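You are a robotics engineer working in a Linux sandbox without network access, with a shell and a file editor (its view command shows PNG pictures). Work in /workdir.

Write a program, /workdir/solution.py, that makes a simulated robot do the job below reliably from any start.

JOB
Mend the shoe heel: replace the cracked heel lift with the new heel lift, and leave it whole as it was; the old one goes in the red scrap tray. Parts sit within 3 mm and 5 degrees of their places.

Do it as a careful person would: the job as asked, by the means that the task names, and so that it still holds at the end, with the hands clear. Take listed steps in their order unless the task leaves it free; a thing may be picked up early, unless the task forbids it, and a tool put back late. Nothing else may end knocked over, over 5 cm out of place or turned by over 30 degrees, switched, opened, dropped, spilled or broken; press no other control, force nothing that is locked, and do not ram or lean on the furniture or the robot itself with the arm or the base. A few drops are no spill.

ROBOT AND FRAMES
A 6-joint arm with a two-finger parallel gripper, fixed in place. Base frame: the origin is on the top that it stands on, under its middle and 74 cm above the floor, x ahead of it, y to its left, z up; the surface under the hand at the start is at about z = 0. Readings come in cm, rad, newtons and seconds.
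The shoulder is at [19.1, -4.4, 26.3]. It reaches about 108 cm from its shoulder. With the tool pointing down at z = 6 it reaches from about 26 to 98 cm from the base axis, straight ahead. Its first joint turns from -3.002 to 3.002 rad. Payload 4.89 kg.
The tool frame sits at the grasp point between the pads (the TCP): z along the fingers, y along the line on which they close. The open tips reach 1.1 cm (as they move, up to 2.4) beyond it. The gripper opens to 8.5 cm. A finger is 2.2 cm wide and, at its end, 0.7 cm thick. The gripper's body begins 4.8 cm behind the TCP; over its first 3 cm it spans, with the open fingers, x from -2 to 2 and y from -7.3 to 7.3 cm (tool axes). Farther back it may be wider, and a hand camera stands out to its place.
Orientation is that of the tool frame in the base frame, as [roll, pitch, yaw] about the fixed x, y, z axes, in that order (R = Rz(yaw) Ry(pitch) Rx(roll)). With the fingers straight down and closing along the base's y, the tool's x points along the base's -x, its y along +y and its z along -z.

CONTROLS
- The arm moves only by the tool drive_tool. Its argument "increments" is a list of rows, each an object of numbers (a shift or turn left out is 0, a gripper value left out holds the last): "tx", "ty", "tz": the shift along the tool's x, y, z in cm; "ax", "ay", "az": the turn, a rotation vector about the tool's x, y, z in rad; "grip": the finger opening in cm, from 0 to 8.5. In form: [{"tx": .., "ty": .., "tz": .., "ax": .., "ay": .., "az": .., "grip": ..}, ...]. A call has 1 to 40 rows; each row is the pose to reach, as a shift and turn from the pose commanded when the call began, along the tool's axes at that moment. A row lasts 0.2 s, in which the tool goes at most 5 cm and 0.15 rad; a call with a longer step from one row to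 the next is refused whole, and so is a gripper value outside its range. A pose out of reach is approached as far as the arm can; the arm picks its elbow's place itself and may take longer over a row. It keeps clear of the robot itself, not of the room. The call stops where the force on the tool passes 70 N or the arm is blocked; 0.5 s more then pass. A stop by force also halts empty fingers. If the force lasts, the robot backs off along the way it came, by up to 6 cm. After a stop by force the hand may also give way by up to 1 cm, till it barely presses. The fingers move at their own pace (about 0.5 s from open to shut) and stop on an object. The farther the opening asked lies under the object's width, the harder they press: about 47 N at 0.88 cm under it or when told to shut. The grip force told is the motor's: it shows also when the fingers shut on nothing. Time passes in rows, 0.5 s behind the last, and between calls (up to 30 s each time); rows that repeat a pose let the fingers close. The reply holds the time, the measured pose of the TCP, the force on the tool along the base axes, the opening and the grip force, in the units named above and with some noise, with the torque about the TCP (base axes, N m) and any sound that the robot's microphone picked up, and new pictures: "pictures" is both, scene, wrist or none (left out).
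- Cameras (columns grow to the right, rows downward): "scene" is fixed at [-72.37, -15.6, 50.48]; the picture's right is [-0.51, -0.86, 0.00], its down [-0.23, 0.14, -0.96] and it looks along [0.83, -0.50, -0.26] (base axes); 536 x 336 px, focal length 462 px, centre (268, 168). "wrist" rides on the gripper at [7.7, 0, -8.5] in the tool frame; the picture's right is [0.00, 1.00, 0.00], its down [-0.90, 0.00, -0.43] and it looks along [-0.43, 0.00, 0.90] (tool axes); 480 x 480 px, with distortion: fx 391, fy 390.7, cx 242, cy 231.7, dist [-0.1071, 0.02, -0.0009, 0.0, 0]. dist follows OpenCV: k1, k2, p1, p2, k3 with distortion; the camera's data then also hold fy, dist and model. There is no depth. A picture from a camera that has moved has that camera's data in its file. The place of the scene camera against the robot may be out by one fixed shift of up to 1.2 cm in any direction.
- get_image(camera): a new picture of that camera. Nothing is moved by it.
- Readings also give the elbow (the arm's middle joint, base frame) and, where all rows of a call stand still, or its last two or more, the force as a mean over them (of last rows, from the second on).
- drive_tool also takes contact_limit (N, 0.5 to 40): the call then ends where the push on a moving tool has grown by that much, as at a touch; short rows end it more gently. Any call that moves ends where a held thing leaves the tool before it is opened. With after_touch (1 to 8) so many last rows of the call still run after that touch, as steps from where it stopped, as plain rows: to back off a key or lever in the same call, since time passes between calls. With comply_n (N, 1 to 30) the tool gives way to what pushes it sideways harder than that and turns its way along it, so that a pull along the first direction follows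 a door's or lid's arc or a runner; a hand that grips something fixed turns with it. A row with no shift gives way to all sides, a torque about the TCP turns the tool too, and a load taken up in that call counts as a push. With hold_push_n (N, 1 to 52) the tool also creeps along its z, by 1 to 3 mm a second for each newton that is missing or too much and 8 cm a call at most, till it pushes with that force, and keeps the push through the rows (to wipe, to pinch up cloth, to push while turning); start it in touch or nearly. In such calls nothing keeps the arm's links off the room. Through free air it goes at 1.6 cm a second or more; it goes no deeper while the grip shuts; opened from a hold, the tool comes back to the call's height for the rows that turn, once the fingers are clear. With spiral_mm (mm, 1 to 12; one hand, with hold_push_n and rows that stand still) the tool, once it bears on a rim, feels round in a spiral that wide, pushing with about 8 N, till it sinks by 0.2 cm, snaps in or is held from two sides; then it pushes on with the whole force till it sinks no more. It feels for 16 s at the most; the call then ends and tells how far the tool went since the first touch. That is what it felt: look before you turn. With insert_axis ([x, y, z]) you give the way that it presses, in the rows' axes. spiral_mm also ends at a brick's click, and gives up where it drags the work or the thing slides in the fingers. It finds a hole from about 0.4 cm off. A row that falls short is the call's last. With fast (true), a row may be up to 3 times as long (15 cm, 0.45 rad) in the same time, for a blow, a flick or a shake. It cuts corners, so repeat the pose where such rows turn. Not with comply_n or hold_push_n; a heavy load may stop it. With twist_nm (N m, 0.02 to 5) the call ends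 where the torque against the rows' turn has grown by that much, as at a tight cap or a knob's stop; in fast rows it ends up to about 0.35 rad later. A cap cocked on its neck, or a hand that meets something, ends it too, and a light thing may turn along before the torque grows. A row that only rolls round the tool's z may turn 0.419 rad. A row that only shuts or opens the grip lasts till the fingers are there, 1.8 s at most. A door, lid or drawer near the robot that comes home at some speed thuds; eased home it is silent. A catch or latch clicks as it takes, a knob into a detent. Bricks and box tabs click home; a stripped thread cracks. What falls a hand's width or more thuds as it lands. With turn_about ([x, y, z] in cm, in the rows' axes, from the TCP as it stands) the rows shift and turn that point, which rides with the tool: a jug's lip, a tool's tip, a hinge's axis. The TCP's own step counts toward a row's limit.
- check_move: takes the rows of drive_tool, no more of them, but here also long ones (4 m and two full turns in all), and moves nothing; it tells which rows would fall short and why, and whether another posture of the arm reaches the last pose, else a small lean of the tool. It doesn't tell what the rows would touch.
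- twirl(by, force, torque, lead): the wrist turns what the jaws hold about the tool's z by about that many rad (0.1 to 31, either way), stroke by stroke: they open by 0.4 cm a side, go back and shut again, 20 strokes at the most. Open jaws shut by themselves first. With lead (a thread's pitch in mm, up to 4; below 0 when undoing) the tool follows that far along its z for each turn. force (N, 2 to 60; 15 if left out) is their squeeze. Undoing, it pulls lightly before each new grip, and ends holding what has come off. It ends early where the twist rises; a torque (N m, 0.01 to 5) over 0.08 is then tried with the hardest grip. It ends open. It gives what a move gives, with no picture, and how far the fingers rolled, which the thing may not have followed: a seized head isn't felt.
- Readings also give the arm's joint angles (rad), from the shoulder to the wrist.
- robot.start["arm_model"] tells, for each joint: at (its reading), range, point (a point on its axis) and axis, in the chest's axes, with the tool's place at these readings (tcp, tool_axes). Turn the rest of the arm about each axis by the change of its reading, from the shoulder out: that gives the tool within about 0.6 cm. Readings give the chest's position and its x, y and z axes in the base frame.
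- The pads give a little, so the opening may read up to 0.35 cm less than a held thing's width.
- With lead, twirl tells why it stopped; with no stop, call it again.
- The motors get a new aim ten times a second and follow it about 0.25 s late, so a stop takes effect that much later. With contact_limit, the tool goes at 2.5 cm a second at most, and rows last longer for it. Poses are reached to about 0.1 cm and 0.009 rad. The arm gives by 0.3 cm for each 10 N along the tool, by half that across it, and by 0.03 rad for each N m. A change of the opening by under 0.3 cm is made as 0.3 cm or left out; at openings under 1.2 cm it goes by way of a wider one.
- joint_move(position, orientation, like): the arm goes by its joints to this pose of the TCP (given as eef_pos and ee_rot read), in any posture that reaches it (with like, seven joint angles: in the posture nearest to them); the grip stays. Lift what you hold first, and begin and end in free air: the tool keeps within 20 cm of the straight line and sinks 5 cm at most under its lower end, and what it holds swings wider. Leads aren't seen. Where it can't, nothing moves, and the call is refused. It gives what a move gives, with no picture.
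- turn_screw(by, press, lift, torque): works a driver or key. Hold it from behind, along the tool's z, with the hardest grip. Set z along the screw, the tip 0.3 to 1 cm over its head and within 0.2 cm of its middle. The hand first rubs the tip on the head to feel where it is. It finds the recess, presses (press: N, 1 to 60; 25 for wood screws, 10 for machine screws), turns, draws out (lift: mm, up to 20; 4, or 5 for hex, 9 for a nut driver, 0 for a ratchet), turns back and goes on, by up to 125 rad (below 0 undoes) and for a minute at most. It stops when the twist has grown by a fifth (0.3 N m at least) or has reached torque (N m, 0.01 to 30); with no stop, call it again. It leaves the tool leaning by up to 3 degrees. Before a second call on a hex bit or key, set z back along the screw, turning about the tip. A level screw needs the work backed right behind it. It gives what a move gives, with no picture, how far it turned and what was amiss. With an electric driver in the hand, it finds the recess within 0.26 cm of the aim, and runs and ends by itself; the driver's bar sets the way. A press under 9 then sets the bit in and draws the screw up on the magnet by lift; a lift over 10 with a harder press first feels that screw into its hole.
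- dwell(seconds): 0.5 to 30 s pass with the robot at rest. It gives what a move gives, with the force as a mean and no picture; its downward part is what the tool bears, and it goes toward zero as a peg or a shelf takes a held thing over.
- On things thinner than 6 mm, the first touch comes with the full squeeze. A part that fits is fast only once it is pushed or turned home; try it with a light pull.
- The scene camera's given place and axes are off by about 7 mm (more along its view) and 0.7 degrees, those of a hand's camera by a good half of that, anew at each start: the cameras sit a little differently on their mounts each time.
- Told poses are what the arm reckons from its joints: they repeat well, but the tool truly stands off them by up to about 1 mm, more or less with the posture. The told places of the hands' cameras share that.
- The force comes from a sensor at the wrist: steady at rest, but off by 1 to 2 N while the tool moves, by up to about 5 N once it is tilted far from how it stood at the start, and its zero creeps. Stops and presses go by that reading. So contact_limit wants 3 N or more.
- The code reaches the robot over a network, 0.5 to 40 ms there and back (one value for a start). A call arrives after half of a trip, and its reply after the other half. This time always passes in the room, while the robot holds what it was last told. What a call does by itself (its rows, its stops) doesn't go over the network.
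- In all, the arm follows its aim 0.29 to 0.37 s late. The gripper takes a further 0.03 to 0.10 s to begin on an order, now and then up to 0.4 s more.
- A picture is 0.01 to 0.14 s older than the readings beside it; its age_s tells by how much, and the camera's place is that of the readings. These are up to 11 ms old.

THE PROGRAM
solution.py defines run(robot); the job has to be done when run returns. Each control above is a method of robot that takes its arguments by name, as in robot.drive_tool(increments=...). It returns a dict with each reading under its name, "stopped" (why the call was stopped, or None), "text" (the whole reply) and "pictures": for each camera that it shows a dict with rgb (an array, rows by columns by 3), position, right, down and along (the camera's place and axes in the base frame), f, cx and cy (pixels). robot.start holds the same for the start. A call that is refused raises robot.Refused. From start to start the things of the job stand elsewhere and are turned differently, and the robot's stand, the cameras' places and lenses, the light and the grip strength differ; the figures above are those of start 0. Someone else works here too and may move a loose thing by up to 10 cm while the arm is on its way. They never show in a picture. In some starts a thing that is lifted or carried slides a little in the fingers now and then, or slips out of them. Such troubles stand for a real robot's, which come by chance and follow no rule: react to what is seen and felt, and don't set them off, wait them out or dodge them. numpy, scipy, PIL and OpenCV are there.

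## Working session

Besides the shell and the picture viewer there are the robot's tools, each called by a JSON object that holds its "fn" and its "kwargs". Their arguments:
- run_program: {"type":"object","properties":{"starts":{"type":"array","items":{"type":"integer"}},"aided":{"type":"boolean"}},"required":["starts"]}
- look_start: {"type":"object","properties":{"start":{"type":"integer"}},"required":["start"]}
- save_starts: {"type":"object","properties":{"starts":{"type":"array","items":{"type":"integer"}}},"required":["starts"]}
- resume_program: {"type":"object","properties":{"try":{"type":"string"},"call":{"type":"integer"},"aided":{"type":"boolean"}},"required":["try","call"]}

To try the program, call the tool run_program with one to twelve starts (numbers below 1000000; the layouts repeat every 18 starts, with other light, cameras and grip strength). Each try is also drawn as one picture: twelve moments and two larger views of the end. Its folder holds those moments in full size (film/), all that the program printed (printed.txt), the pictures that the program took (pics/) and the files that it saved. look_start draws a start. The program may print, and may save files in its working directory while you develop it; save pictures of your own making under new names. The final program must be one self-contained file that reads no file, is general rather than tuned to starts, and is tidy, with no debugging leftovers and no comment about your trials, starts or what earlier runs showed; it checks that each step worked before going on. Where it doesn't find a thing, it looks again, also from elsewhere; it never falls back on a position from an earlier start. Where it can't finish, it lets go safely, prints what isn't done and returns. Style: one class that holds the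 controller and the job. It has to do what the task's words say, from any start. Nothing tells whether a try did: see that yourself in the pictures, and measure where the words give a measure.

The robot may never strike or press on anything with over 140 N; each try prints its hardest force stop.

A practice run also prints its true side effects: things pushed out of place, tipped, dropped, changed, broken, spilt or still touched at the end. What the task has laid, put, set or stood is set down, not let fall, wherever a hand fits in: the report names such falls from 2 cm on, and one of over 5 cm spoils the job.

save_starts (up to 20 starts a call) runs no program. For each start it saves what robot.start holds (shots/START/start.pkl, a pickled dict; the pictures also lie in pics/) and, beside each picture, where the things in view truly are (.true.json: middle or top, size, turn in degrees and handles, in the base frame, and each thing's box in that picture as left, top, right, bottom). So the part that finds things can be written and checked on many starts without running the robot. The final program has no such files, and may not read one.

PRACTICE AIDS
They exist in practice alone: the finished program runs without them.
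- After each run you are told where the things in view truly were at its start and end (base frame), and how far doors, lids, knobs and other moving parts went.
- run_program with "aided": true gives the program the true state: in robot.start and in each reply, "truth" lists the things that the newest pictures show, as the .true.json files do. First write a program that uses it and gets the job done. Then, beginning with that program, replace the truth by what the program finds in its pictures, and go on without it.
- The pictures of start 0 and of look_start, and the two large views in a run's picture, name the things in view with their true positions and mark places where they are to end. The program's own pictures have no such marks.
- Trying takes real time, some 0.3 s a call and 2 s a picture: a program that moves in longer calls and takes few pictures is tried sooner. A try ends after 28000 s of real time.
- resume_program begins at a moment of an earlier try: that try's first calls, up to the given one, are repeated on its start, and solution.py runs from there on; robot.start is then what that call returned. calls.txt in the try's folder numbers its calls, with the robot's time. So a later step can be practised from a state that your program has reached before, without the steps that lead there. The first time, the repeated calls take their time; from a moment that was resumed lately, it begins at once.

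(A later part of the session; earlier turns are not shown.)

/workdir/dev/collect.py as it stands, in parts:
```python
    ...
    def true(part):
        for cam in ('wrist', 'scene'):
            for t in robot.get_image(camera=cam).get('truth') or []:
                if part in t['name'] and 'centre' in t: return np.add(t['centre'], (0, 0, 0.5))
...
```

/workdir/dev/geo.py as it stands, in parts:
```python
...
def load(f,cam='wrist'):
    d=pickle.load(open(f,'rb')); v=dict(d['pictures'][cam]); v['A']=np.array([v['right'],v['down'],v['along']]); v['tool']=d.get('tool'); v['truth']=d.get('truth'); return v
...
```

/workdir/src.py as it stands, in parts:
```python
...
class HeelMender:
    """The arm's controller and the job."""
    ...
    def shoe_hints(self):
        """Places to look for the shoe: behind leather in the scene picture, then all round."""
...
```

```bash
cd /workdir && sed -n 880,1333p src.py
```

```text
    # ----- finding loose things -----

    def spot(self, name, view):
        """The best match for a lift or the tray on the table in one view: its score and pose."""
        level = self.table + (TRAY_RIM if name == TRAY else LIFT_THICKNESS)
        camera, along = view.camera[:3, 3], view.camera[:3, 2]
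        plane = pose(camera + along * (level - camera[2]) / along[2])
        return match([self.below(view, level)], plane, camera[2] - level, 0.25, *pattern(name))

    def search_points(self, name):
        """Where to look for a thing: where it was last, then farther and farther from there."""
        if name not in self.places:
            self.places[name] = best(self.spot(name, view) for view in self.survey_views)[1]
        last = np.array([*self.places[name][:2, 3], self.table + LIFT_THICKNESS])
        across = np.multiply((38, 24, 10, -8), self.robot_side())
        around = apply(self.shoe, grid((-33, -20, -6, 8, 22), across, (LIFT_THICKNESS,)))
        return [last, *around[np.linalg.norm(around - last, axis=1).argsort()]]

    def find_tray(self):
        for target in self.search_points(TRAY):
            views = self.look_at(target)
            score, tray = best(self.spot(TRAY, view) for view in views)
            if 0.25 < score < 0.7:
                views = [self.below(view, tray[2, 3]) for view in self.look_round(tray[:3, 3], views)]
                score, tray = match(views, tray, 4.0, 0.25, *pattern(TRAY))
            if score > 0.55:
                self.places[TRAY] = tray
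                return
        raise Trouble(f"the {TRAY} was not found")

    def examine(self, part, views, centre, half, heights, guesses=()):
        """How well a part fits the views within `half` of a point and at about these heights, and its pose.

        A doubtful fit counts only close to the shoe, where parts are hard to see, and away from the scenery.
        """
        def possible(place):
            rests = can_rest(between(self.shoe, place), len(self.stack))
            return rests and any(colour_name(view, place) == part for view in views)

        planes = [pose((*centre[:2], self.table + height)) for height in heights if len(views) > 1]
        matches = [match(views, plane, half, 0.2, *pattern(part)) for plane in planes]
        likely = ranked((-score, raised(guess, 0.4)) for score, guess in matches if score > 0.15)
        if likely:
            share, place = fit_resting(views, part, [*likely[:2], *guesses], possible)
            limits = (1.2, WORK_RADIUS) if share > CLEAR_FIT else (7.0, SHOE_X[-1])
            if self.is_near(raised(place, 1.5)[:3, 3], *limits):
                return share, place
        return 0.0, None

    def seek_on_shoe(self, part):
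        """The fits of a part on the heel and on the sole."""
        for ahead in (2.0, 13.0):
            middle = apply(self.layer(2), (ahead, 0.0, 0.0))
            seat = self.layer(len(self.stack))
            yield self.examine(part, self.look_round(middle), middle, 7.0, np.arange(12.0, 17.1), [seat])

    def seek_on_table(self, part):
        """The fits of a part wherever something of its colour lies on the table."""
        for target in self.search_points(part):
            views = self.look_at(target)
            score, guess = best(self.spot(part, view) for view in views)
            if score > 0.25 and self.is_near(raised(guess, 1.5)[:3, 3], 1.0):
                middle = guess[:3, 3]
                views = self.look_round(middle, views if np.linalg.norm(middle - target) < 4 else [])
                views = [self.below(view, middle[2] + 1.0) for view in views]
                yield self.examine(part, views, middle, 2.5, np.arange(0.5, 3.6, 0.5))

    def sight(self, part):
        """Look for a part till it is seen clearly, first where it is likeliest; returns the best fit."""
        shoe, table = self.seek_on_shoe(part), self.seek_on_table(part)
        at_heel = part in self.places and np.linalg.norm(between(self.layer(3), self.places[part])[:3, 3]) < 8
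        found = (0.0, None)
        for fits in (islice(shoe, 1 if at_heel else 0), islice(table, 2), shoe, table):
            for fit in fits:
                found = best([found, fit])
                if found[0] > CLEAR_FIT:
                    return found
        return found

    def find_part(self, part):
        share, place = self.sight(part)
        if share < POOR_FIT:
            raise Trouble(f"the {part} was not found")
        if share < FAIR_FIT:
            self.failed_grasps[part] = 2
        elif part in self.places and np.linalg.norm((place - self.places[part])[:3, 3]) > 1.5:
            self.failed_grasps[part] = 0
        if place[2, 3] < self.table + LIFT_THICKNESS + 0.22:
            place = pose((*place[:2, 3], self.table), angles(place)[0]) @ FLAT
        self.places[part] = place
        error = between(self.layer(len(self.stack)), place)
        if np.linalg.norm(error[:3, 3]) < 0.35 and abs(angles(error)).max() < 0.1:
            self.stack.append(part)
            del self.places[part]

    def locate(self, name):
        """Look for a missing thing."""
        self.rise()
        if not self.held:
            self.set_fingers(WIDE)
        if name == TRAY:
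            self.find_tray()
        else:
            self.find_part(name)
        self.missing.remove(name)

    # ----- handling lifts -----

    def choose_grasp(self, part):
        """The hand's pose and opening for a loose part, upright and from the round end where there is room.

        After one failure only the other two sides of the part are tried, and after two there is no grasp.
        """
        obstacles, choices = self.obstacles(without=part), []
        quarters = {0: (0, 1, 2, 3), 1: (1, 3)}.get(self.failed_grasps[part], ())
        for quarter, lean, opening in product(quarters, (0.0, -0.25, 0.25, -0.5, 0.5, SLANT), (OPEN, EASED)):
            grasp = self.places[part] @ grasp_pose(0.0 if quarter % 2 else GRIP_AHEAD, quarter * np.pi / 2, lean)
            room = clearance(grasp, opening, obstacles)
            if room > 0 and grasp[2, 2] > 0.75:
                cost = (0.0, 0.25, 0.2, 0.25)[quarter] + 0.5 * abs(lean) - 0.7 * opening - min(room, 1.0)
                choices.append((cost, (grasp, opening)))
        return next((choice for choice in ranked(choices) if self.can_reach(choice[0])), None)

    @staticmethod
    def way_out(place, obstacles):
        """A shift of up to 5 cm that takes a lift between low obstacles toward where the fingers have room."""
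        near, choices = cKDTree(obstacles[obstacles[:, 2] < place[2, 3] + 3, :2]), []
        for length, heading in product((1.0, 2.0, 3.5, 6.0, 9.0, 13.0), turns(15)):
            way = np.array([np.cos(heading), np.sin(heading), 0.0])
            free = near.query(place[:2, 3] + np.outer(np.linspace(0.8, length, 8), way[:2]))[0].clip(max=3.0)
            ending = pose(length * way) @ place
            room = max(clearance(ending @ grasp_pose(0.0, yaw), EASED, obstacles) for yaw in turns(90))
            score = free.mean() + free.min() + 3 * min(room, 0.8) - 0.1 * abs(length - 3.5) + 0.5 * CHANCE.random()
            choices.append((score, min(length, 5.0) * way))
        return best(choices)[1]

    def begin_stroke(self, point, way, obstacles):
        """Bring the shut fingers to above a point, with room for a stroke from there; returns their pose at it."""
        choices = []
        for x, y, heading, lean in CHANCE.uniform(-1, 1, (1500, 4)) * (1.0, 1.0, np.pi, 0.6):
            tips = pose(point + (x, y, 1.1 * abs(np.sin(lean))), heading, lean)
            touch = tips @ pose((0.0, 0.0, finger_reach(PRESSING)))
            room = min(clearance(goal, PRESSING, obstacles) for goal in (touch, pose(way) @ touch))
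            if room > -0.6:
                choices.append((0.5 * abs(lean) + 0.3 * np.hypot(x, y) - min(room, 1.5), touch))
        for touch in ranked(choices)[:60]:
            if self.can_reach(touch) and self.can_reach(pose(way) @ touch):
                self.travel(touch)
                self.set_fingers(PRESSING)
                return touch
        raise Trouble("the fingers have no room to shift a loose part")

    def drag(self, place, obstacles):
        """Slide a lift toward free room, with the fingers pressed on its top."""
        way = self.way_out(place, obstacles)
        touch = self.begin_stroke(place[:3, 3], way, obstacles)
        if self.advance(touch @ pose((0.0, 0.0, 3.0)), 0.5, contact_limit=6.0) or self.feel(raised(touch, -1.0)):
            self.drive([{}] * 3 + self.rows_to(pose(way) @ self.hand, 0.3), hold_push_n=6, contact_limit=20)

    def topple(self, place, obstacles):
        """Push over a lift that stands on its edge."""
        way = 7.0 * CHANCE.choice((-1, 1)) * unit(place[:3, 2] * (1, 1, 0))
        self.descend(self.begin_stroke(raised(place, 1.0)[:3, 3] - 0.65 * way, way, obstacles))
        self.advance(pose(way) @ self.hand, 0.5, contact_limit=6.0)

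    def grip(self, part, place):
        opening = self.state["gripper_width"]
        self.set_fingers(GRIPPING)
        if not 4.6 < self.state["gripper_width"] < 5.5:
            self.set_fingers(opening)
            raise Trouble(f"the {part} was not gripped")
        self.held, self.in_hand = part, centred(between(self.hand, place))
        self.fallen.discard(part)

    def take(self, part, grasp, opening=OPEN):
        """Go to a loose part, make sure that it is still there, grip it and lift it."""
        self.missing.append(part)
        hold = between(self.places[part], grasp)
        self.travel(grasp)
        self.set_fingers(opening)
        self.descend(grasp @ pose((0.0, 0.0, 4.5)))
        view = self.below(self.look(), self.places[part][2, 3])
        share, place = fit_lift([view], self.places[part], (0.4, 0.4, 1e-3, 0.15, 1e-4, 1e-4))
        if share < 0.4 or colour_name(view, place) != part:
            raise Trouble(f"the {part} is not where it was")
        self.descend(place @ hold)
        self.grip(part, place)
        self.missing.remove(part)
        del self.places[part], self.failed_grasps[part]
        self.rise()

    def pick_up(self, part):
        """Pick up a loose part; where that cannot be done, slide it elsewhere."""
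        choice = self.choose_grasp(part)
        if choice is None:
            del self.failed_grasps[part]
            trouble = self.lose(part, "could not be gripped where it lay")
            shift = self.topple if self.places[part][2, 2] < 0.25 else self.drag
            shift(self.places[part], self.obstacles(without=part))
            raise trouble
        self.failed_grasps[part] += 1
        self.take(part, *choice)

    def set_down(self, place, opening):
        """Lower the held part till it is borne, about at this place, and let go."""
        goal = place @ np.linalg.inv(self.in_hand)
        self.descend(raised(goal, 1.8))
        if not self.feel(raised(goal, -1.2)):
            raise Trouble(f"nothing bore the {self.held}")
        part = self.release()
        self.places[part] = place
        if self.hand[2, 3] > goal[2, 3] + 0.3:
            self.missing.append(part)
        self.set_fingers(opening)
        self.rise()

    def parking_spots(self, stance, next_grasp):
        """Poses for the held part on free table, those near the heel and the robot first."""
        obstacles = self.obstacles()
        near = cKDTree(np.vstack([obstacles, *self.taken_spots])[:, :2])
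        views = [self.below(view, self.table) for view in self.survey_views]
        spots = apply(self.shoe, grid(np.arange(-18.0, 24.1, 2.0), np.arange(-28.0, 28.1, 2.0)))
        for spot in ranked((np.linalg.norm(spot - self.shoe[:3, 3]) + 0.4 * np.linalg.norm(spot[:2]), spot)
                           for spot in spots[near.query(spots[:, :2])[0] > 7.5]):
            if any(is_bare(view, spot + lift_face(1.5)) for view in views):
                for yaw in sorted(wrap(turns(45)), key=abs):
                    place = pose(spot, angles(self.shoe)[0] + yaw) @ stance
                    hands = [place @ np.linalg.inv(self.in_hand), place @ next_grasp]
                    if all(clearance(hand, OPEN, obstacles) > 1.2 and self.can_reach(hand) for hand in hands):
                        yield place

    def park(self, stance=FLAT, next_grasp=GRASP):
        """Set the held part down on a bare spot of the table, with room for the next grasp."""
        place = next(self.parking_spots(stance, next_grasp), None)
        if place is None:
            self.taken_spots = []
            raise Trouble("no free spot was found on the table")
        spot = np.array([*place[:2, 3], self.table])
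        self.taken_spots.append(spot)
        self.travel(place @ np.linalg.inv(self.in_hand))
        if not is_bare(self.below(self.look(), self.table), spot + lift_face(1.0)):
            raise Trouble("a spot on the table was not free")
        self.set_down(place, OPEN)
        self.taken_spots.pop()

    def turn_over(self):
        """Turn the held part over in two quarter turns, by way of its straight edge."""
        part = self.held
        for stance, face in ((FLAT, np.eye(4)), (ON_EDGE, OTHER_FACE)):
            self.park(stance, face @ SLANTED_GRASP)
            self.places[part] = self.places[part] @ face
            self.take(part, self.places[part] @ SLANTED_GRASP)
        self.park()

    def scrap(self):
        """Set the cracked lift down in the tray."""
        self.find_tray()
        obstacles, choices = self.obstacles(), []
        for x, y, yaw in product((-2, -1, 0, 1, 2), (-0.8, 0, 0.8), turns(30)):
            place = pose((x, y, TRAY_FLOOR - TRAY_RIM), yaw) @ FLAT
            goal = self.places[TRAY] @ place @ np.linalg.inv(self.in_hand)
            inside = -tray_distance(*apply(place, lift_outline()[0]).T[:2]).max() - 0.5
            room = min(clearance(goal, EASED, obstacles), inside)
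            if room > 0:
                choices.append((0.05 * abs(self.last_joint_at(goal)[1]) + 0.6 * np.hypot(x, y) - min(room, 1.2), goal))
        goal = next(filter(self.can_reach, ranked(choices)), None)
        if goal is None:
            raise Trouble("the hand has no room at the tray")
        self.travel(goal)
        self.set_down(goal @ self.in_hand, EASED)
        self.missing = [TRAY, CRACKED]

    # ----- working on the heel -----

    def check_top(self):
        """Make sure from above the heel that its top layer is the one it should be."""
        part, place = self.stack[-1], self.layer(len(self.stack) - 1)
        seen = colour_name(self.look(), place)
        if seen in self.places:
            self.places[seen] = place
            raise self.lose(seen, "lies on the heel")
        if seen != part:
            self.places[self.stack.pop()] = place
            raise self.lose(part, "is not on top of the heel")

    def grip_top(self):
        place = self.layer(len(self.stack) - 1)
        self.travel(place @ GRASP)
        self.set_fingers(OPEN)
        self.check_top()
        self.descend(place @ GRASP)
        self.grip(self.stack[-1], place)
        self.stack.pop()

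    def leave_on_heel(self):
        self.stack.append(self.held)
        self.held = None
        self.set_fingers(OPEN)
        self.rise()
        self.check_top()

    def take_off(self):
        """Pull the top layer off the pins and set it aside."""
        self.grip_top()
        self.fastened = False
        self.move(self.over_pins(), 0.2 if self.held == TIP else 0.5)
        self.move(self.beside_heel())
        if self.held == CRACKED:
            self.scrap()
        else:
            self.park()

    def holds_well(self):
        """Whether the held part lies in the fingers so that it can go on the pins."""
        error = GRASP @ self.in_hand
        return abs(error[0, 3]) < 0.8 and abs(error[2, 3]) < 0.3 and abs(angles(error)).max() < 0.1

    def measure_hold(self):
        """See how the held part lies in the fingers; returns the view."""
        view = self.look()
        share, seen = fit_lift([view], self.hand @ self.in_hand, (0.5, 0.2, 0.05, 1e-4, 0.1, 1e-4))
        if share > 0.4:
            self.in_hand = centred(between(self.hand, seen))
        if share <= 0.4 or not self.holds_well():
            raise Trouble(f"the {self.held} has shifted in the fingers")
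        return view

    def thread(self):
        """Thread the held part on the pins."""
        goal = self.layer(len(self.stack)) @ np.linalg.inv(self.in_hand)
        self.move(self.over_pins(), 1.5)
        self.feel(raised(goal, -0.5))
        if self.hand[2, 3] - goal[2, 3] > 0.32:
            self.drive([{}] * 3, hold_push_n=8, spiral_mm=4)
        if self.hand[2, 3] - goal[2, 3] > 0.32:
            raise Trouble(f"the {self.held} did not go on the pins")
        self.leave_on_heel()

    def put_on(self, part):
        """Put a loose part on the heel; one that is held askew or upside down is first laid right."""
        self.pick_up(part)
        if not self.holds_well():
            self.park()
            return
        self.travel(self.beside_heel())
        view = self.measure_hold()
        if part == TIP and not shows_tread(view, self.hand @ self.in_hand):
            self.turn_over()
        else:
            self.thread()

    def press_home(self):
        """Press the tip on till it snaps home; if no snap is heard, try it with a light pull."""
        if self.touch_heel() < self.table + HEEL_HEIGHT + 0.4:
            for _ in range(8):
                if self.fastened or self.state["wrist_force"][2] > 50:
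                    break
                self.drive([{"tz": 0.1 * row} for row in range(1, 5)])
        self.rise()
        if not self.fastened:
            self.grip_top()
            self.fastened = self.advance(raised(self.hand, 0.8), 0.05, contact_limit=4.0)
            if not self.fastened:
                raise Trouble(f"the {TIP} did not snap home")
            self.leave_on_heel()

    def inspect(self):
        """Make sure that the heel stands as high as it did, and have the tray looked at once more."""
        error = self.touch_heel() - self.table - HEEL_HEIGHT
        self.rise()
        self.set_fingers(WIDE)
        if abs(error) > 0.25:
            self.fastened = False
            raise Trouble("the heel is not as high as it was")
        self.check_top()
        self.inspected = True
        self.missing = [TRAY, CRACKED]

    # ----- the job -----

    def strays(self):
        """The loose parts that lie neither flat on the table nor rightly in the tray, the highest first."""
        return ranked((-place[2, 3], name) for name, place in self.places.items()
                      if not (name == TRAY or self.on_table(place) or name == CRACKED and self.in_tray(place)))

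    def heel_is_right(self):
        """Whether the layers now on the heel are those of the mended one, and all were set there by hand."""
        return tuple(self.stack) == NEW_STACK[:len(self.stack)] and self.fallen.isdisjoint(self.stack)

    def is_scrapped(self):
        """Whether the cracked lift was set down in the tray and seen there."""
        doubts = {*self.stack, self.held, *self.missing, *self.fallen}
        return doubts.isdisjoint((TRAY, CRACKED)) and self.in_tray(self.places[CRACKED])

    def work(self):
        """Do the next thing that is to be done; tells whether there was one."""
        if not self.surveyed:
            self.survey()
        elif self.held:
            self.park()
        elif self.missing:
            self.locate(self.missing[0])
        elif self.strays():
            self.pick_up(self.strays()[0])
        elif not self.heel_is_right():
            self.take_off()
        elif not self.is_scrapped():
            self.pick_up(CRACKED)
            self.scrap()
        elif len(self.stack) < len(NEW_STACK):
            self.put_on(NEW_STACK[len(self.stack)])
        elif not self.fastened:
            self.press_home()
        elif not self.inspected:
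            self.inspect()
        else:
            return False
        return True

    def give_up(self):
        """Lay down what is held, take the hand away and say what is left to do."""
        try:
            if self.held:
                self.travel(self.beside_heel())
                self.advance(raised(self.hand, -TRAVEL_HEIGHT), 0.5, contact_limit=4.5)
                self.release()
                self.set_fingers(OPEN)
            self.rise()
        except self.troubles as trouble:
            print(f"Setback: {trouble}.")
        for task, done in ((f"putting the {CRACKED} in the {TRAY}", self.is_scrapped()),
                           (f"building the heel on the {NEW}", tuple(self.stack) == NEW_STACK),
                           (f"pressing the {TIP} home and checking the heel", self.fastened and self.inspected)):
            if not done:
                print(f"Not done: {task}.")

    def run(self):
        setbacks = Counter()
        for _ in range(MOST_STEPS):
            try:
                if not self.work():
                    print("The heel is mended and the cracked lift lies in the scrap tray.")
                    return
            except self.troubles as trouble:
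                print(f"Setback: {trouble}.")
                setbacks[str(trouble)] += 1
                if setbacks[str(trouble)] == MOST_REPEATS:
                    break
        self.give_up()


def run(robot):
    HeelMender(robot).run()
```

```bash
cd /workdir && ls shots | tr '\n' ' ' && ls shots/1000 shots/1000/pics && cat shots/1000/pics/*scene*.true.json | head -c 1500; echo; cat dev/lib.py | head -40; cat dev/build.sh
```

```text
0 1 10 1000 1001 1002 1003 1004 1005 1006 1007 1008 1009 1010 1011 1012 1013 1014 1015 1016 1017 1018 1019 11 12 13 14 15 16 17 2 3 4 5 6 7 8 9 shots/1000:
pics
start.pkl

shots/1000/pics:
000_scene.json
000_scene.png
000_scene.true.json
000_wrist.json
000_wrist.png
000_wrist.true.json
{"time_s": 0.0, "things": [{"name": "new heel lift", "centre": [69.6, 29.2, 14.5], "size": [5.2, 5.0, 1.0], "yaw": -30.0, "tilt": 0, "foot_top_z": [14.0, 15.0], "box": [199, 277, 235, 304]}, {"name": "pale heel lift", "centre": [75.9, 14.1, 27.3], "size": [5.2, 5.0, 1.0], "yaw": -90.0, "tilt": 0, "foot_top_z": [26.8, 27.8], "box": [198, 182, 226, 195]}, {"name": "dark heel lift", "centre": [75.9, 14.1, 28.3], "size": [5.2, 5.0, 1.0], "yaw": -90.0, "tilt": 0, "foot_top_z": [27.8, 28.8], "box": [197, 177, 226, 190]}, {"name": "black rubber heel tip", "centre": [75.9, 14.1, 29.3], "size": [5.2, 5.0, 1.0], "yaw": -90.0, "tilt": 0, "foot_top_z": [28.8, 29.8], "box": [197, 171, 226, 185]}, {"name": "cracked heel lift", "centre": [75.9, 14.1, 26.3], "size": [5.2, 5.0, 1.0], "yaw": -90.0, "tilt": 0, "foot_top_z": [25.8, 26.8], "box": [198, 186, 227, 200]}, {"name": "heel scrap", "top": [65.4, -3.0, 14.4], "size": [12.4, 8.9], "yaw": -90.0}, {"name": "red scrap tray", "centre": [65.4, -3.0, 15.2], "size": [13.0, 9.5, 2.4], "yaw": -90.0, "tilt": 0, "foot_top_z":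 [14.0, 16.4], "box": [254, 193, 300, 226]}]}
import sys, pickle, numpy as np, cv2
sys.path.insert(0,'/workdir')
import src
from src import *
def view(run,n):
    d=pickle.load(open('/workdir/runs/%s/v%03d.pkl'%(run,n),'rb'))
    class R: 
        start=d['tool']; Refused=RuntimeError
        def get_image(s,camera): return d
    j=HeelMender(R()); vars(j).update(d['job'])
    v=j.look(); v.truth=d['truth']; v.job=j
    return v
def truth(v,name):
    for t in v.truth:
        if name in t['name'] and 'centre' in t: return pose(np.add(t['centre'],(0,0,t['size'][2]/2)),np.radians(t['yaw']))
def draw(v,places,scale=3,half=90,gain=1.5):
    c=project(v,places[0][None,:3,3])[0]
    M=np.float32([[scale,0,(half-c[0])*scale],[0,scale,(half-c[1])*scale]])
    im=cv2.warpAffine(np.clip(v.rgb*gain*(0.6+0.4*v.clear[...,None]),0,255).astype(np.uint8),M,(2*half*scale,)*2,flags=cv2.INTER_CUBIC)[...,::-1].copy()
    for p,col in zip(places,[(0,255,0),(255,0,255),(255,255,0)]):
        for dz in (0,1):
            for q in project(v,apply(p,lift_outline()[0]-(0,0,dz))):
                cv2.circle(im,tuple(np.round(M@[*q,1]).astype(int)),1,col,-1)
    return im
def S(v,p): 
    x=between(v.job.shoe,p); return '[%.2f %.2f %.2f|%.1f %.1f %.1f]'%(*x[:3,3],*np.degrees(angles(x)))
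cd /workdir; cat src.py dev/spy.py | sed "s/DROPRATE/${1:-0}/; s/RESUMEFROM/${2:-}/" > solution.py; python3 -m py_compile solution.py
```

{"fn": "save_starts", "kwargs": {"starts": [1020,1021,1022,1023,1024,1025,1026,1027,1028,1029,1030,1031,1032,1033,1034,1035,1036,1037,1038,1039]}}

```text
shots/1020: start.pkl, pics/000_scene.true.json, pics/000_wrist.true.json
shots/1021: start.pkl, pics/000_scene.true.json, pics/000_wrist.true.json
shots/1022: start.pkl, pics/000_scene.true.json, pics/000_wrist.true.json
shots/1023: start.pkl, pics/000_scene.true.json, pics/000_wrist.true.json
shots/1024: start.pkl, pics/000_scene.true.json, pics/000_wrist.true.json
shots/1025: start.pkl, pics/000_scene.true.json, pics/000_wrist.true.json
shots/1026: start.pkl, pics/000_scene.true.json, pics/000_wrist.true.json
shots/1027: start.pkl, pics/000_scene.true.json, pics/000_wrist.true.json
shots/1028: start.pkl, pics/000_scene.true.json, pics/000_wrist.true.json
shots/1029: start.pkl, pics/000_scene.true.json, pics/000_wrist.true.json
shots/1030: start.pkl, pics/000_scene.true.json, pics/000_wrist.true.json
shots/1031: start.pkl, pics/000_scene.true.json, pics/000_wrist.true.json
shots/1032: start.pkl, pics/000_scene.true.json, pics/000_wrist.true.json
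shots/1033: start.pkl, pics/000_scene.true.json, pics/000_wrist.true.json
shots/1034: start.pkl, pics/000_scene.true.json, pics/000_wrist.true.json
shots/1035: start.pkl, pics/000_scene.true.json, pics/000_wrist.true.json
shots/1036: start.pkl, pics/000_scene.true.json, pics/000_wrist.true.json
shots/1037: start.pkl, pics/000_scene.true.json, pics/000_wrist.true.json
shots/1038: start.pkl, pics/000_scene.true.json, pics/000_wrist.true.json
shots/1039: start.pkl, pics/000_scene.true.json, pics/000_wrist.true.json
```

{"fn": "save_starts", "kwargs": {"starts": [1040,1041,1042,1043,1044,1045,1046,1047,1048,1049,1050,1051,1052,1053,1054,1055,1056,1057,1058,1059]}}

```text
shots/1040: start.pkl, pics/000_scene.true.json, pics/000_wrist.true.json
shots/1041: start.pkl, pics/000_scene.true.json, pics/000_wrist.true.json
shots/1042: start.pkl, pics/000_scene.true.json, pics/000_wrist.true.json
shots/1043: start.pkl, pics/000_scene.true.json, pics/000_wrist.true.json
shots/1044: start.pkl, pics/000_scene.true.json, pics/000_wrist.true.json
shots/1045: start.pkl, pics/000_scene.true.json, pics/000_wrist.true.json
shots/1046: start.pkl, pics/000_scene.true.json, pics/000_wrist.true.json
shots/1047: start.pkl, pics/000_scene.true.json, pics/000_wrist.true.json
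shots/1048: start.pkl, pics/000_scene.true.json, pics/000_wrist.true.json
shots/1049: start.pkl, pics/000_scene.true.json, pics/000_wrist.true.json
shots/1050: start.pkl, pics/000_scene.true.json, pics/000_wrist.true.json
shots/1051: start.pkl, pics/000_scene.true.json, pics/000_wrist.true.json
shots/1052: start.pkl, pics/000_scene.true.json, pics/000_wrist.true.json
shots/1053: start.pkl, pics/000_scene.true.json, pics/000_wrist.true.json
shots/1054: start.pkl, pics/000_scene.true.json, pics/000_wrist.true.json
shots/1055: start.pkl, pics/000_scene.true.json, pics/000_wrist.true.json
shots/1056: start.pkl, pics/000_scene.true.json, pics/000_wrist.true.json
shots/1057: start.pkl, pics/000_scene.true.json, pics/000_wrist.true.json
shots/1058: start.pkl, pics/000_scene.true.json, pics/000_wrist.true.json
shots/1059: start.pkl, pics/000_scene.true.json, pics/000_wrist.true.json
```

{"fn": "save_starts", "kwargs": {"starts": [1060,1061,1062,1063,1064,1065,1066,1067,1068,1069,1070,1071,1072,1073,1074,1075,1076,1077,1078,1079]}}

```text
shots/1060: start.pkl, pics/000_scene.true.json, pics/000_wrist.true.json
shots/1061: start.pkl, pics/000_scene.true.json, pics/000_wrist.true.json
shots/1062: start.pkl, pics/000_scene.true.json, pics/000_wrist.true.json
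shots/1063: start.pkl, pics/000_scene.true.json, pics/000_wrist.true.json
shots/1064: start.pkl, pics/000_scene.true.json, pics/000_wrist.true.json
shots/1065: start.pkl, pics/000_scene.true.json, pics/000_wrist.true.json
shots/1066: start.pkl, pics/000_scene.true.json, pics/000_wrist.true.json
shots/1067: start.pkl, pics/000_scene.true.json, pics/000_wrist.true.json
shots/1068: start.pkl, pics/000_scene.true.json, pics/000_wrist.true.json
shots/1069: start.pkl, pics/000_scene.true.json, pics/000_wrist.true.json
shots/1070: start.pkl, pics/000_scene.true.json, pics/000_wrist.true.json
shots/1071: start.pkl, pics/000_scene.true.json, pics/000_wrist.true.json
shots/1072: start.pkl, pics/000_scene.true.json, pics/000_wrist.true.json
shots/1073: start.pkl, pics/000_scene.true.json, pics/000_wrist.true.json
shots/1074: start.pkl, pics/000_scene.true.json, pics/000_wrist.true.json
shots/1075: start.pkl, pics/000_scene.true.json, pics/000_wrist.true.json
shots/1076: start.pkl, pics/000_scene.true.json, pics/000_wrist.true.json
shots/1077: start.pkl, pics/000_scene.true.json, pics/000_wrist.true.json
shots/1078: start.pkl, pics/000_scene.true.json, pics/000_wrist.true.json
shots/1079: start.pkl, pics/000_scene.true.json, pics/000_wrist.true.json
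```

{"fn": "save_starts", "kwargs": {"starts": [1080,1081,1082,1083,1084,1085,1086,1087,1088,1089,1090,1091,1092,1093,1094,1095,1096,1097,1098,1099]}}

```text
shots/1080: start.pkl, pics/000_scene.true.json, pics/000_wrist.true.json
shots/1081: start.pkl, pics/000_scene.true.json, pics/000_wrist.true.json
shots/1082: start.pkl, pics/000_scene.true.json, pics/000_wrist.true.json
shots/1083: start.pkl, pics/000_scene.true.json, pics/000_wrist.true.json
shots/1084: start.pkl, pics/000_scene.true.json, pics/000_wrist.true.json
shots/1085: start.pkl, pics/000_scene.true.json, pics/000_wrist.true.json
shots/1086: start.pkl, pics/000_scene.true.json, pics/000_wrist.true.json
shots/1087: start.pkl, pics/000_scene.true.json, pics/000_wrist.true.json
shots/1088: start.pkl, pics/000_scene.true.json, pics/000_wrist.true.json
shots/1089: start.pkl, pics/000_scene.true.json, pics/000_wrist.true.json
shots/1090: start.pkl, pics/000_scene.true.json, pics/000_wrist.true.json
shots/1091: start.pkl, pics/000_scene.true.json, pics/000_wrist.true.json
shots/1092: start.pkl, pics/000_scene.true.json, pics/000_wrist.true.json
shots/1093: start.pkl, pics/000_scene.true.json, pics/000_wrist.true.json
shots/1094: start.pkl, pics/000_scene.true.json, pics/000_wrist.true.json
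shots/1095: start.pkl, pics/000_scene.true.json, pics/000_wrist.true.json
shots/1096: start.pkl, pics/000_scene.true.json, pics/000_wrist.true.json
shots/1097: start.pkl, pics/000_scene.true.json, pics/000_wrist.true.json
shots/1098: start.pkl, pics/000_scene.true.json, pics/000_wrist.true.json
shots/1099: start.pkl, pics/000_scene.true.json, pics/000_wrist.true.json
```

```bash
cd /workdir && cat > dev/screen.py <<'EOF'
import sys, pickle, json, glob, os, numpy as np, cv2
sys.path.insert(0,'/workdir')
from src import *
rows=[]
for d in sorted(glob.glob('/workdir/shots/*'), key=lambda s:int(os.path.basename(s))):
    n=int(os.path.basename(d))
    st=pickle.load(open(d+'/start.pkl','rb'))
    class R:
        start=st; Refused=RuntimeError
    j=HeelMender(R())
    things={}
    for f in glob.glob(d+'/pics/*.true.json'):
        for t in json.load(open(f))['things']: things[t['name']]=t
    tip=things.get('black rubber heel tip')
    hints=list(j.shoe_hints())
    if tip is None:
        rows.append((n,np.nan,np.nan,st['eef_pos'],0,0,0,0)); continue
    c=np.array(tip['centre']); yaw=np.radians(tip['yaw'])
    mid=c+8*np.array([np.cos(yaw),np.sin(yaw),0])
    err=[np.linalg.norm((h-mid)[:2]) for h in hints]
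    w=st['pictures']['wrist']['rgb'].astype(float)
    med=np.median(w.reshape(-1,3),axis=0)
    sharp=cv2.Laplacian(cv2.GaussianBlur(w.mean(axis=2),(0,0),1.0),cv2.CV_64F).std()
    grain=np.median(abs(w.mean(axis=2)-cv2.medianBlur(w.mean(axis=2).astype(np.float32),3)))
    rows.append((n,err[0],st['eef_pos'][2]-(c[2]-15.3),st['eef_pos'],med.mean(),np.log((med[0]+1)/(med[2]+1)),grain,(w.min(axis=2)>250).mean()))
def show(title,key,k=5):
    print(title)
    for r in sorted([r for r in rows if not np.isnan(r[1])],key=key)[:k]:
        print('  %d hint err %.1f, above table %.1f, eef %s, level %.0f cast %.2f grain %.2f sat %.2f'%(r[0],r[1],r[2],np.round(r[3]).tolist(),*r[4:]))
print('no tip in view:',[r[0] for r in rows if np.isnan(r[1])])
show('worst hint',lambda r:-r[1])
show('lowest',lambda r:r[2],3); show('highest',lambda r:-r[2],3)
show('nearest base',lambda r:np.hypot(*r[3][:2]),4); show('farthest',lambda r:-np.hypot(*r[3][:2]),3)
show('darkest',lambda r:r[4],3); show('brightest',lambda r:-r[4],3)
show('cast',lambda r:-abs(r[5]),4); show('grain',lambda r:-r[6],3); show('saturated',lambda r:-r[7],3)
EOF
python3 dev/screen.py
```

```text
no tip in view: []
worst hint
  1096 hint err 33.0, above table 43.1, eef [28.0, -39.0, 57.0], level 139 cast 0.06 grain 0.33 sat 0.00
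  1031 hint err 33.0, above table 43.2, eef [47.0, 3.0, 57.0], level 186 cast 0.11 grain 0.33 sat 0.00
  1073 hint err 29.7, above table 43.3, eef [-20.0, -75.0, 43.0], level 109 cast 0.46 grain 0.33 sat 0.00
  15 hint err 28.6, above table 42.9, eef [32.0, -35.0, 57.0], level 137 cast 0.14 grain 0.67 sat 0.00
  1017 hint err 27.3, above table 43.2, eef [7.0, -46.0, 57.0], level 117 cast 0.27 grain 0.67 sat 0.00
lowest
  1029 hint err 9.8, above table 30.3, eef [-17.0, -76.0, 30.0], level 73 cast 0.30 grain 0.33 sat 0.00
  1008 hint err 10.4, above table 30.3, eef [-14.0, -76.0, 30.0], level 82 cast 0.17 grain 0.67 sat 0.00
  1042 hint err 5.2, above table 32.3, eef [25.0, -48.0, 46.0], level 129 cast 0.16 grain 0.33 sat 0.00
highest
  1073 hint err 29.7, above table 43.3, eef [-20.0, -75.0, 43.0], level 109 cast 0.46 grain 0.33 sat 0.00
  1055 hint err 16.3, above table 43.3, eef [-27.0, -73.0, 43.0], level 88 cast 0.45 grain 1.00 sat 0.00
  1026 hint err 13.9, above table 43.2, eef [50.0, -24.0, 43.0], level 112 cast 0.12 grain 0.33 sat 0.00
nearest base
  1002 hint err 24.7, above table 43.2, eef [21.0, -32.0, 57.0], level 152 cast 0.33 grain 0.33 sat 0.00
  1025 hint err 20.9, above table 40.3, eef [42.0, -8.0, 54.0], level 159 cast 0.03 grain 0.33 sat 0.00
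  1028 hint err 11.6, above table 37.5, eef [43.0, -7.0, 38.0], level 137 cast 0.18 grain 0.33 sat 0.00
  1075 hint err 12.6, above table 39.7, eef [43.0, -7.0, 40.0], level 166 cast 0.27 grain 1.00 sat 0.00
farthest
  1029 hint err 9.8, above table 30.3, eef [-17.0, -76.0, 30.0], level 73 cast 0.30 grain 0.33 sat 0.00
  1008 hint err 10.4, above table 30.3, eef [-14.0, -76.0, 30.0], level 82 cast 0.17 grain 0.67 sat 0.00
  1055 hint err 16.3, above table 43.3, eef [-27.0, -73.0, 43.0], level 88 cast 0.45 grain 1.00 sat 0.00
darkest
  6 hint err 6.6, above table 32.6, eef [34.0, -45.0, 47.0], level 63 cast 0.11 grain 0.33 sat 0.00
  1029 hint err 9.8, above table 30.3, eef [-17.0, -76.0, 30.0], level 73 cast 0.30 grain 0.33 sat 0.00
  1006 hint err 4.2, above table 33.2, eef [54.0, 2.0, 47.0], level 78 cast 0.01 grain 0.67 sat 0.00
brightest
  1015 hint err 5.5, above table 36.8, eef [51.0, -23.0, 51.0], level 204 cast 0.16 grain 0.67 sat 0.00
  1041 hint err 6.7, above table 37.8, eef [27.0, -39.0, 52.0], level 192 cast -0.02 grain 0.67 sat 0.00
  1064 hint err 10.5, above table 40.5, eef [42.0, -29.0, 40.0], level 192 cast 0.17 grain 0.33 sat 0.00
cast
  2 hint err 2.4, above table 35.6, eef [24.0, -50.0, 36.0], level 103 cast 0.51 grain 1.00 sat 0.00
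  1021 hint err 2.8, above table 35.2, eef [50.0, -15.0, 35.0], level 90 cast 0.51 grain 0.67 sat 0.00
  1084 hint err 13.7, above table 33.3, eef [17.0, -52.0, 33.0], level 91 cast 0.47 grain 0.33 sat 0.00
  1073 hint err 29.7, above table 43.3, eef [-20.0, -75.0, 43.0], level 109 cast 0.46 grain 0.33 sat 0.00
grain
  2 hint err 2.4, above table 35.6, eef [24.0, -50.0, 36.0], level 103 cast 0.51 grain 1.00 sat 0.00
  4 hint err 16.3, above table 41.8, eef [31.0, -47.0, 42.0], level 142 cast 0.16 grain 1.00 sat 0.00
  1014 hint err 13.1, above table 41.4, eef [32.0, -31.0, 55.0], level 163 cast -0.15 grain 1.00 sat 0.00
saturated
  1041 hint err 6.7, above table 37.8, eef [27.0, -39.0, 52.0], level 192 cast -0.02 grain 0.67 sat 0.00
  1015 hint err 5.5, above table 36.8, eef [51.0, -23.0, 51.0], level 204 cast 0.16 grain 0.67 sat 0.00
  9 hint err 8.6, above table 36.0, eef [44.0, -12.0, 50.0], level 163 cast 0.18 grain 0.67 sat 0.00
```

```bash
cd /workdir && sh dev/build.sh 0 && cat dev/sum.sh && ls runs | tail -3
```

```text
for r in "$@"; do echo "== $r $(tail -1 runs/$r/log.txt | cut -c1-10)"; grep -E "RAISED|heard: [^ps]|spiral|force stop|passed" runs/$r/log.txt | awk '{k=$0; sub(/^ *[0-9]+ +[0-9]+ +[a-z_]+ /,"",k); if(k!=p) print; p=k}' | cut -c1-170; done
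033_start90
034_start90
035_start90
```

{"fn": "run_program", "kwargs": {"starts": [1096,1031,1073,1029,1008,1055,1002,1015,1041,1021,1084,1014], "aided": true}}

```text
start 1096: the program ran to its end; ended at 413 s after 221 calls; force stops 0; side effects: none; picture: runs/041_start1096/film.png
truly, at the start (base frame, cm): new heel lift middle [63.8, -27.1, 14.5], turned 35.0 degrees; pale heel lift middle [70.7, -50.8, 27.3], turned -135.0 degrees; dark heel lift middle [70.7, -50.8, 28.3], turned -135.0 degrees; black rubber heel tip middle [70.7, -50.8, 29.3], turned -135.0 degrees; cracked heel lift middle [70.7, -50.8, 26.3], turned -135.0 degrees; heel scrap top [64.6, -42.4, 14.4], turned 33.0 degrees
truly, at the end (base frame, cm): new heel lift middle [70.7, -50.8, 26.3], turned -135.0 degrees; pale heel lift middle [70.7, -50.8, 27.3], turned -135.0 degrees; dark heel lift middle [70.7, -50.8, 28.3], turned -135.0 degrees; black rubber heel tip middle [70.7, -50.8, 29.3], turned -135.0 degrees; cracked heel lift middle [64.3, -42.3, 14.9], turned -57.0 degrees; heel scrap top [64.6, -42.4, 14.4], turned 33.0 degrees; red scrap tray middle [64.6, -42.4, 15.2], turned 33.0 degrees; leaflet middle [84.6, -68.6, 27.3], turned -147.0 degrees
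The heel is mended and the cracked lift lies in the scrap tray.

start 1031: the program ran to its end; ended at 417 s after 215 calls; force stops 0; side effects: none; picture: runs/041_start1031/film.png
truly, at the start (base frame, cm): new heel lift middle [53.0, -18.9, 14.5], turned -152.0 degrees; pale heel lift middle [67.2, -33.1, 27.3], turned -135.0 degrees; dark heel lift middle [67.2, -33.1, 28.3], turned -135.0 degrees; black rubber heel tip middle [67.2, -33.1, 29.3], turned -135.0 degrees; cracked heel lift middle [67.2, -33.1, 26.3], turned -135.0 degrees; heel scrap top [47.7, -37.8, 14.4], turned -135.0 degrees
truly, at the end (base frame, cm): new heel lift middle [67.1, -33.1, 26.3], turned -135.0 degrees; pale heel lift middle [67.2, -33.1, 27.3], turned -136.0 degrees; dark heel lift middle [67.2, -33.1, 28.3], turned -135.0 degrees; black rubber heel tip middle [67.2, -33.1, 29.3], turned -135.0 degrees; cracked heel lift middle [47.7, -37.9, 14.9], turned -77.0 degrees; heel scrap top [47.7, -37.8, 14.4], turned -135.0 degrees; red scrap tray middle [47.7, -37.8, 15.2], turned -135.0 degrees; leaflet middle [76.8, -53.8, 27.3], turned -134.0 degrees; sole oil bottle middle [49.4, -86.2, 22.5], turned -132.0 degrees
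The heel is mended and the cracked lift lies in the scrap tray.

start 1073: the program ran to its end; ended at 436 s after 236 calls; force stops 0; side effects: none; picture: runs/041_start1073/film.png
truly, at the start (base frame, cm): new heel lift middle [22.8, -54.2, 0.5], turned 164.0 degrees; pale heel lift middle [25.9, -65.9, 13.3], turned -90.0 degrees; dark heel lift middle [25.9, -65.9, 14.3], turned -90.0 degrees; black rubber heel tip middle [25.9, -65.9, 15.3], turned -90.0 degrees; cracked heel lift middle [25.9, -65.9, 12.3], turned -90.0 degrees; heel scrap top [15.4, -83.0, 0.4], turned -90.0 degrees
truly, at the end (base frame, cm): new heel lift middle [25.9, -66.0, 12.3], turned -90.0 degrees; pale heel lift middle [25.9, -65.9, 13.3], turned -90.0 degrees; dark heel lift middle [25.9, -66.0, 14.3], turned -90.0 degrees; black rubber heel tip middle [25.9, -65.9, 15.3], turned -90.0 degrees; cracked heel lift middle [15.4, -82.9, 0.9], turned 30.0 degrees; heel scrap top [15.4, -83.0, 0.4], turned -90.0 degrees; red scrap tray middle [15.4, -83.0, 1.2], turned -90.0 degrees; leaflet middle [49.7, -73.3, 13.3], turned -84.0 degrees; sole oil bottle middle [50.9, -116.0, 8.5], turned -87.0 degrees
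The heel is mended and the cracked lift lies in the scrap tray.

start 1029: the program ran to its end; ended at 410 s after 215 calls; force stops 0; side effects: none; picture: runs/041_start1029/film.png
truly, at the start (base frame, cm): new heel lift middle [19.9, -46.0, 0.5], turned -168.0 degrees; pale heel lift middle [30.9, -60.9, 13.3], turned -90.0 degrees; dark heel lift middle [30.9, -60.9, 14.3], turned -90.0 degrees; black rubber heel tip middle [30.9, -60.9, 15.3], turned -90.0 degrees; cracked heel lift middle [30.9, -60.9, 12.3], turned -90.0 degrees; heel scrap top [20.4, -78.0, 0.4], turned -90.0 degrees
truly, at the end (base frame, cm): new heel lift middle [30.9, -60.9, 12.3], turned -90.0 degrees; pale heel lift middle [30.9, -61.0, 13.3], turned -90.0 degrees; dark heel lift middle [30.9, -61.0, 14.3], turned -90.0 degrees; black rubber heel tip middle [30.9, -60.9, 15.3], turned -90.0 degrees; cracked heel lift middle [20.3, -78.1, 0.9], turned -30.0 degrees; heel scrap top [20.4, -78.0, 0.4], turned -90.0 degrees; red scrap tray middle [20.4, -78.0, 1.2], turned -90.0 degrees; leaflet middle [53.9, -64.8, 13.3], turned -89.0 degrees
The heel is mended and the cracked lift lies in the scrap tray.

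start 1008: the program ran to its end; ended at 486 s after 246 calls; force stops 0; side effects: none; picture: runs/041_start1008/film.png
truly, at the start (base frame, cm): new heel lift middle [23.6, -54.1, 0.5], turned 148.0 degrees; pale heel lift middle [30.9, -60.9, 13.3], turned -90.0 degrees; dark heel lift middle [30.9, -60.9, 14.3], turned -90.0 degrees; black rubber heel tip middle [30.9, -60.9, 15.3], turned -90.0 degrees; cracked heel lift middle [30.9, -60.9, 12.3], turned -90.0 degrees; heel scrap top [20.4, -78.0, 0.4], turned -90.0 degrees
truly, at the end (base frame, cm): new heel lift middle [30.9, -61.0, 12.3], turned -90.0 degrees; pale heel lift middle [30.9, -60.9, 13.3], turned -90.0 degrees; dark heel lift middle [30.9, -61.0, 14.3], turned -90.0 degrees; black rubber heel tip middle [30.9, -60.9, 15.3], turned -90.0 degrees; cracked heel lift middle [19.7, -78.0, 0.9], turned -30.0 degrees; heel scrap top [20.4, -78.0, 0.4], turned -90.0 degrees; red scrap tray middle [20.4, -78.0, 1.2], turned -90.0 degrees; leaflet middle [51.5, -60.3, 13.3], turned -74.0 degrees
Setback: the dark heel lift left the fingers.
The heel is mended and the cracked lift lies in the scrap tray.

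start 1055: the program ran to its end; ended at 446 s after 254 calls; force stops 0; side effects: none; picture: runs/041_start1055/film.png
truly, at the start (base frame, cm): new heel lift middle [22.8, -54.2, 0.5], turned 164.0 degrees; pale heel lift middle [25.9, -65.9, 13.3], turned -90.0 degrees; dark heel lift middle [25.9, -65.9, 14.3], turned -90.0 degrees; black rubber heel tip middle [25.9, -65.9, 15.3], turned -90.0 degrees; cracked heel lift middle [25.9, -65.9, 12.3], turned -90.0 degrees; heel scrap top [15.4, -83.0, 0.4], turned -90.0 degrees
truly, at the end (base frame, cm): new heel lift middle [25.9, -65.9, 12.3], turned -90.0 degrees; pale heel lift middle [25.8, -66.0, 13.3], turned -90.0 degrees; dark heel lift middle [25.9, -65.9, 14.3], turned -90.0 degrees; black rubber heel tip middle [25.9, -65.9, 15.3], turned -90.0 degrees; cracked heel lift middle [15.2, -83.0, 0.9], turned 0.0 degrees; heel scrap top [15.4, -83.0, 0.4], turned -90.0 degrees; red scrap tray middle [15.4, -83.0, 1.2], turned -90.0 degrees; leaflet middle [49.7, -73.3, 13.3], turned -84.0 degrees; sole oil bottle middle [50.9, -116.0, 8.5], turned -87.0 degrees
Setback: the dark heel lift left the fingers.
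The heel is mended and the cracked lift lies in the scrap tray.

start 1002: the program ran to its end; ended at 478 s after 252 calls; force stops 0; side effects: none; picture: runs/041_start1002/film.png
truly, at the start (base frame, cm): new heel lift middle [71.7, -27.0, 14.5], turned -114.0 degrees; pale heel lift middle [70.7, -43.7, 27.3], turned -135.0 degrees; dark heel lift middle [70.7, -43.7, 28.3], turned -135.0 degrees; black rubber heel tip middle [70.7, -43.7, 29.3], turned -135.0 degrees; cracked heel lift middle [70.7, -43.7, 26.3], turned -135.0 degrees; heel scrap top [51.2, -48.4, 14.4], turned -135.0 degrees
truly, at the end (base frame, cm): new heel lift middle [70.7, -43.7, 26.3], turned -135.0 degrees; pale heel lift middle [70.7, -43.7, 27.3], turned -135.0 degrees; dark heel lift middle [70.8, -43.7, 28.3], turned -135.0 degrees; black rubber heel tip middle [70.7, -43.7, 29.3], turned -135.0 degrees; cracked heel lift middle [51.3, -48.3, 14.9], turned -45.0 degrees; heel scrap top [51.2, -48.4, 14.4], turned -135.0 degrees; red scrap tray middle [51.2, -48.4, 15.2], turned -135.0 degrees; leaflet middle [81.6, -62.7, 27.3], turned -138.0 degrees
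Setback: the rubber heel tip left the fingers.
Setback: the pale heel lift is not where it was.
The heel is mended and the cracked lift lies in the scrap tray.

start 1015: the program ran to its end; ended at 443 s after 232 calls; force stops 0; side effects: none; picture: runs/041_start1015/film.png
truly, at the start (base frame, cm): new heel lift middle [57.1, -40.4, 14.5], turned -62.0 degrees; pale heel lift middle [67.2, -47.2, 27.3], turned -135.0 degrees; dark heel lift middle [67.2, -47.2, 28.3], turned -135.0 degrees; black rubber heel tip middle [67.2, -47.2, 29.3], turned -135.0 degrees; cracked heel lift middle [67.2, -47.2, 26.3], turned -135.0 degrees; heel scrap top [47.7, -51.9, 14.4], turned -135.0 degrees
truly, at the end (base frame, cm): new heel lift middle [67.2, -47.3, 26.3], turned -135.0 degrees; pale heel lift middle [67.2, -47.2, 27.3], turned -135.0 degrees; dark heel lift middle [67.2, -47.2, 28.3], turned -135.0 degrees; black rubber heel tip middle [67.2, -47.2, 29.3], turned -135.0 degrees; cracked heel lift middle [47.7, -52.0, 14.9], turned -45.0 degrees; heel scrap top [47.7, -51.9, 14.4], turned -135.0 degrees; red scrap tray middle [47.7, -51.9, 15.2], turned -135.0 degrees; leaflet middle [74.8, -64.8, 27.3], turned -142.0 degrees
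Setback: the pale heel lift is not where it was.
The heel is mended and the cracked lift lies in the scrap tray.

start 1041: the program ran to its end; ended at 444 s after 229 calls; force stops 0; side effects: none; picture: runs/041_start1041/film.png
truly, at the start (base frame, cm): new heel lift middle [78.1, -35.5, 14.5], turned -139.0 degrees; pale heel lift middle [67.2, -33.1, 27.3], turned -135.0 degrees; dark heel lift middle [67.2, -33.1, 28.3], turned -135.0 degrees; black rubber heel tip middle [67.2, -33.1, 29.3], turned -135.0 degrees; cracked heel lift middle [67.2, -33.1, 26.3], turned -135.0 degrees; heel scrap top [47.7, -37.8, 14.4], turned -135.0 degrees; red scrap tray middle [47.7, -37.8, 15.2], turned -135.0 degrees
truly, at the end (base frame, cm): new heel lift middle [67.2, -33.1, 26.3], turned -135.0 degrees; pale heel lift middle [67.2, -33.1, 27.3], turned -135.0 degrees; dark heel lift middle [67.2, -33.1, 28.3], turned -135.0 degrees; black rubber heel tip middle [67.2, -33.1, 29.3], turned -135.0 degrees; cracked heel lift middle [47.6, -37.7, 14.9], turned -15.0 degrees; heel scrap top [47.7, -37.8, 14.4], turned -135.0 degrees; red scrap tray middle [47.7, -37.8, 15.2], turned -135.0 degrees; sole oil bottle middle [49.4, -86.2, 22.5], turned -132.0 degrees
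The heel is mended and the cracked lift lies in the scrap tray.

start 1021: the program ran to its end; ended at 402 s after 212 calls; force stops 0; side effects: none; picture: runs/041_start1021/film.png
truly, at the start (base frame, cm): new heel lift middle [55.6, 12.5, 0.5], turned -121.0 degrees; pale heel lift middle [75.9, 25.9, 13.3], turned 0.0 degrees; dark heel lift middle [75.9, 25.9, 14.3], turned 0.0 degrees; black rubber heel tip middle [75.9, 25.9, 15.3], turned 0.0 degrees; cracked heel lift middle [75.9, 25.9, 12.3], turned 0.0 degrees; heel scrap top [75.2, 14.1, 0.4], turned -17.0 degrees
truly, at the end (base frame, cm): new heel lift middle [75.9, 25.9, 12.3], turned 0.0 degrees; pale heel lift middle [75.9, 25.9, 13.3], turned 0.0 degrees; dark heel lift middle [75.9, 25.9, 14.3], turned 0.0 degrees; black rubber heel tip middle [75.9, 25.9, 15.3], turned 0.0 degrees; cracked heel lift middle [75.3, 14.2, 0.9], turned 72.0 degrees; heel scrap top [75.2, 14.1, 0.4], turned -17.0 degrees; red scrap tray middle [75.2, 14.1, 1.2], turned -17.0 degrees; leaflet middle [71.7, 47.5, 13.3], turned 14.0 degrees; letter o type middle [42.7, 16.3, 2.0], turned 0.0 degrees; letter e type middle [42.7, 21.7, 2.0], turned 0.0 degrees
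The heel is mended and the cracked lift lies in the scrap tray.

start 1084: the program ran to its end; ended at 464 s after 230 calls; force stops 0; side effects: none; picture: runs/041_start1084/film.png
truly, at the start (base frame, cm): new heel lift middle [49.4, -22.2, 0.5], turned -117.0 degrees; pale heel lift middle [57.8, -28.3, 13.3], turned -45.0 degrees; dark heel lift middle [57.8, -28.3, 14.3], turned -45.0 degrees; black rubber heel tip middle [57.8, -28.3, 15.3], turned -45.0 degrees; cracked heel lift middle [57.8, -28.3, 12.3], turned -45.0 degrees; heel scrap top [62.5, -47.8, 0.4], turned -45.0 degrees
truly, at the end (base frame, cm): cracked heel lift middle [62.6, -47.8, 0.9], turned 12.0 degrees; heel scrap top [62.5, -47.8, 0.4], turned -45.0 degrees; red scrap tray middle [62.5, -47.8, 1.2], turned -45.0 degrees; leaflet middle [72.0, -10.5, 13.3], turned -47.0 degrees
The heel is mended and the cracked lift lies in the scrap tray.

start 1014: the program ran to its end; ended at 457 s after 242 calls; force stops 0; side effects: none; picture: runs/041_start1014/film.png
truly, at the start (base frame, cm): new heel lift middle [57.1, -17.1, 14.5], turned -168.0 degrees; pale heel lift middle [70.7, -29.6, 27.3], turned -135.0 degrees; dark heel lift middle [70.7, -29.6, 28.3], turned -135.0 degrees; black rubber heel tip middle [70.7, -29.6, 29.3], turned -135.0 degrees; cracked heel lift middle [70.7, -29.6, 26.3], turned -135.0 degrees; heel scrap top [51.2, -34.2, 14.4], turned -135.0 degrees
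truly, at the end (base frame, cm): new heel lift middle [70.7, -29.5, 26.3], turned -135.0 degrees; pale heel lift middle [70.7, -29.5, 27.3], turned -135.0 degrees; dark heel lift middle [70.7, -29.6, 28.3], turned -135.0 degrees; black rubber heel tip middle [70.7, -29.6, 29.3], turned -135.0 degrees; cracked heel lift middle [51.3, -34.0, 14.9], turned -45.0 degrees; heel scrap top [51.2, -34.2, 14.4], turned -135.0 degrees; red scrap tray middle [51.2, -34.2, 15.2], turned -135.0 degrees; leaflet middle [83.7, -44.5, 27.3], turned -147.0 degrees
Setback: the new heel lift is not where it was.
The heel is mended and the cracked lift lies in the scrap tray.
```

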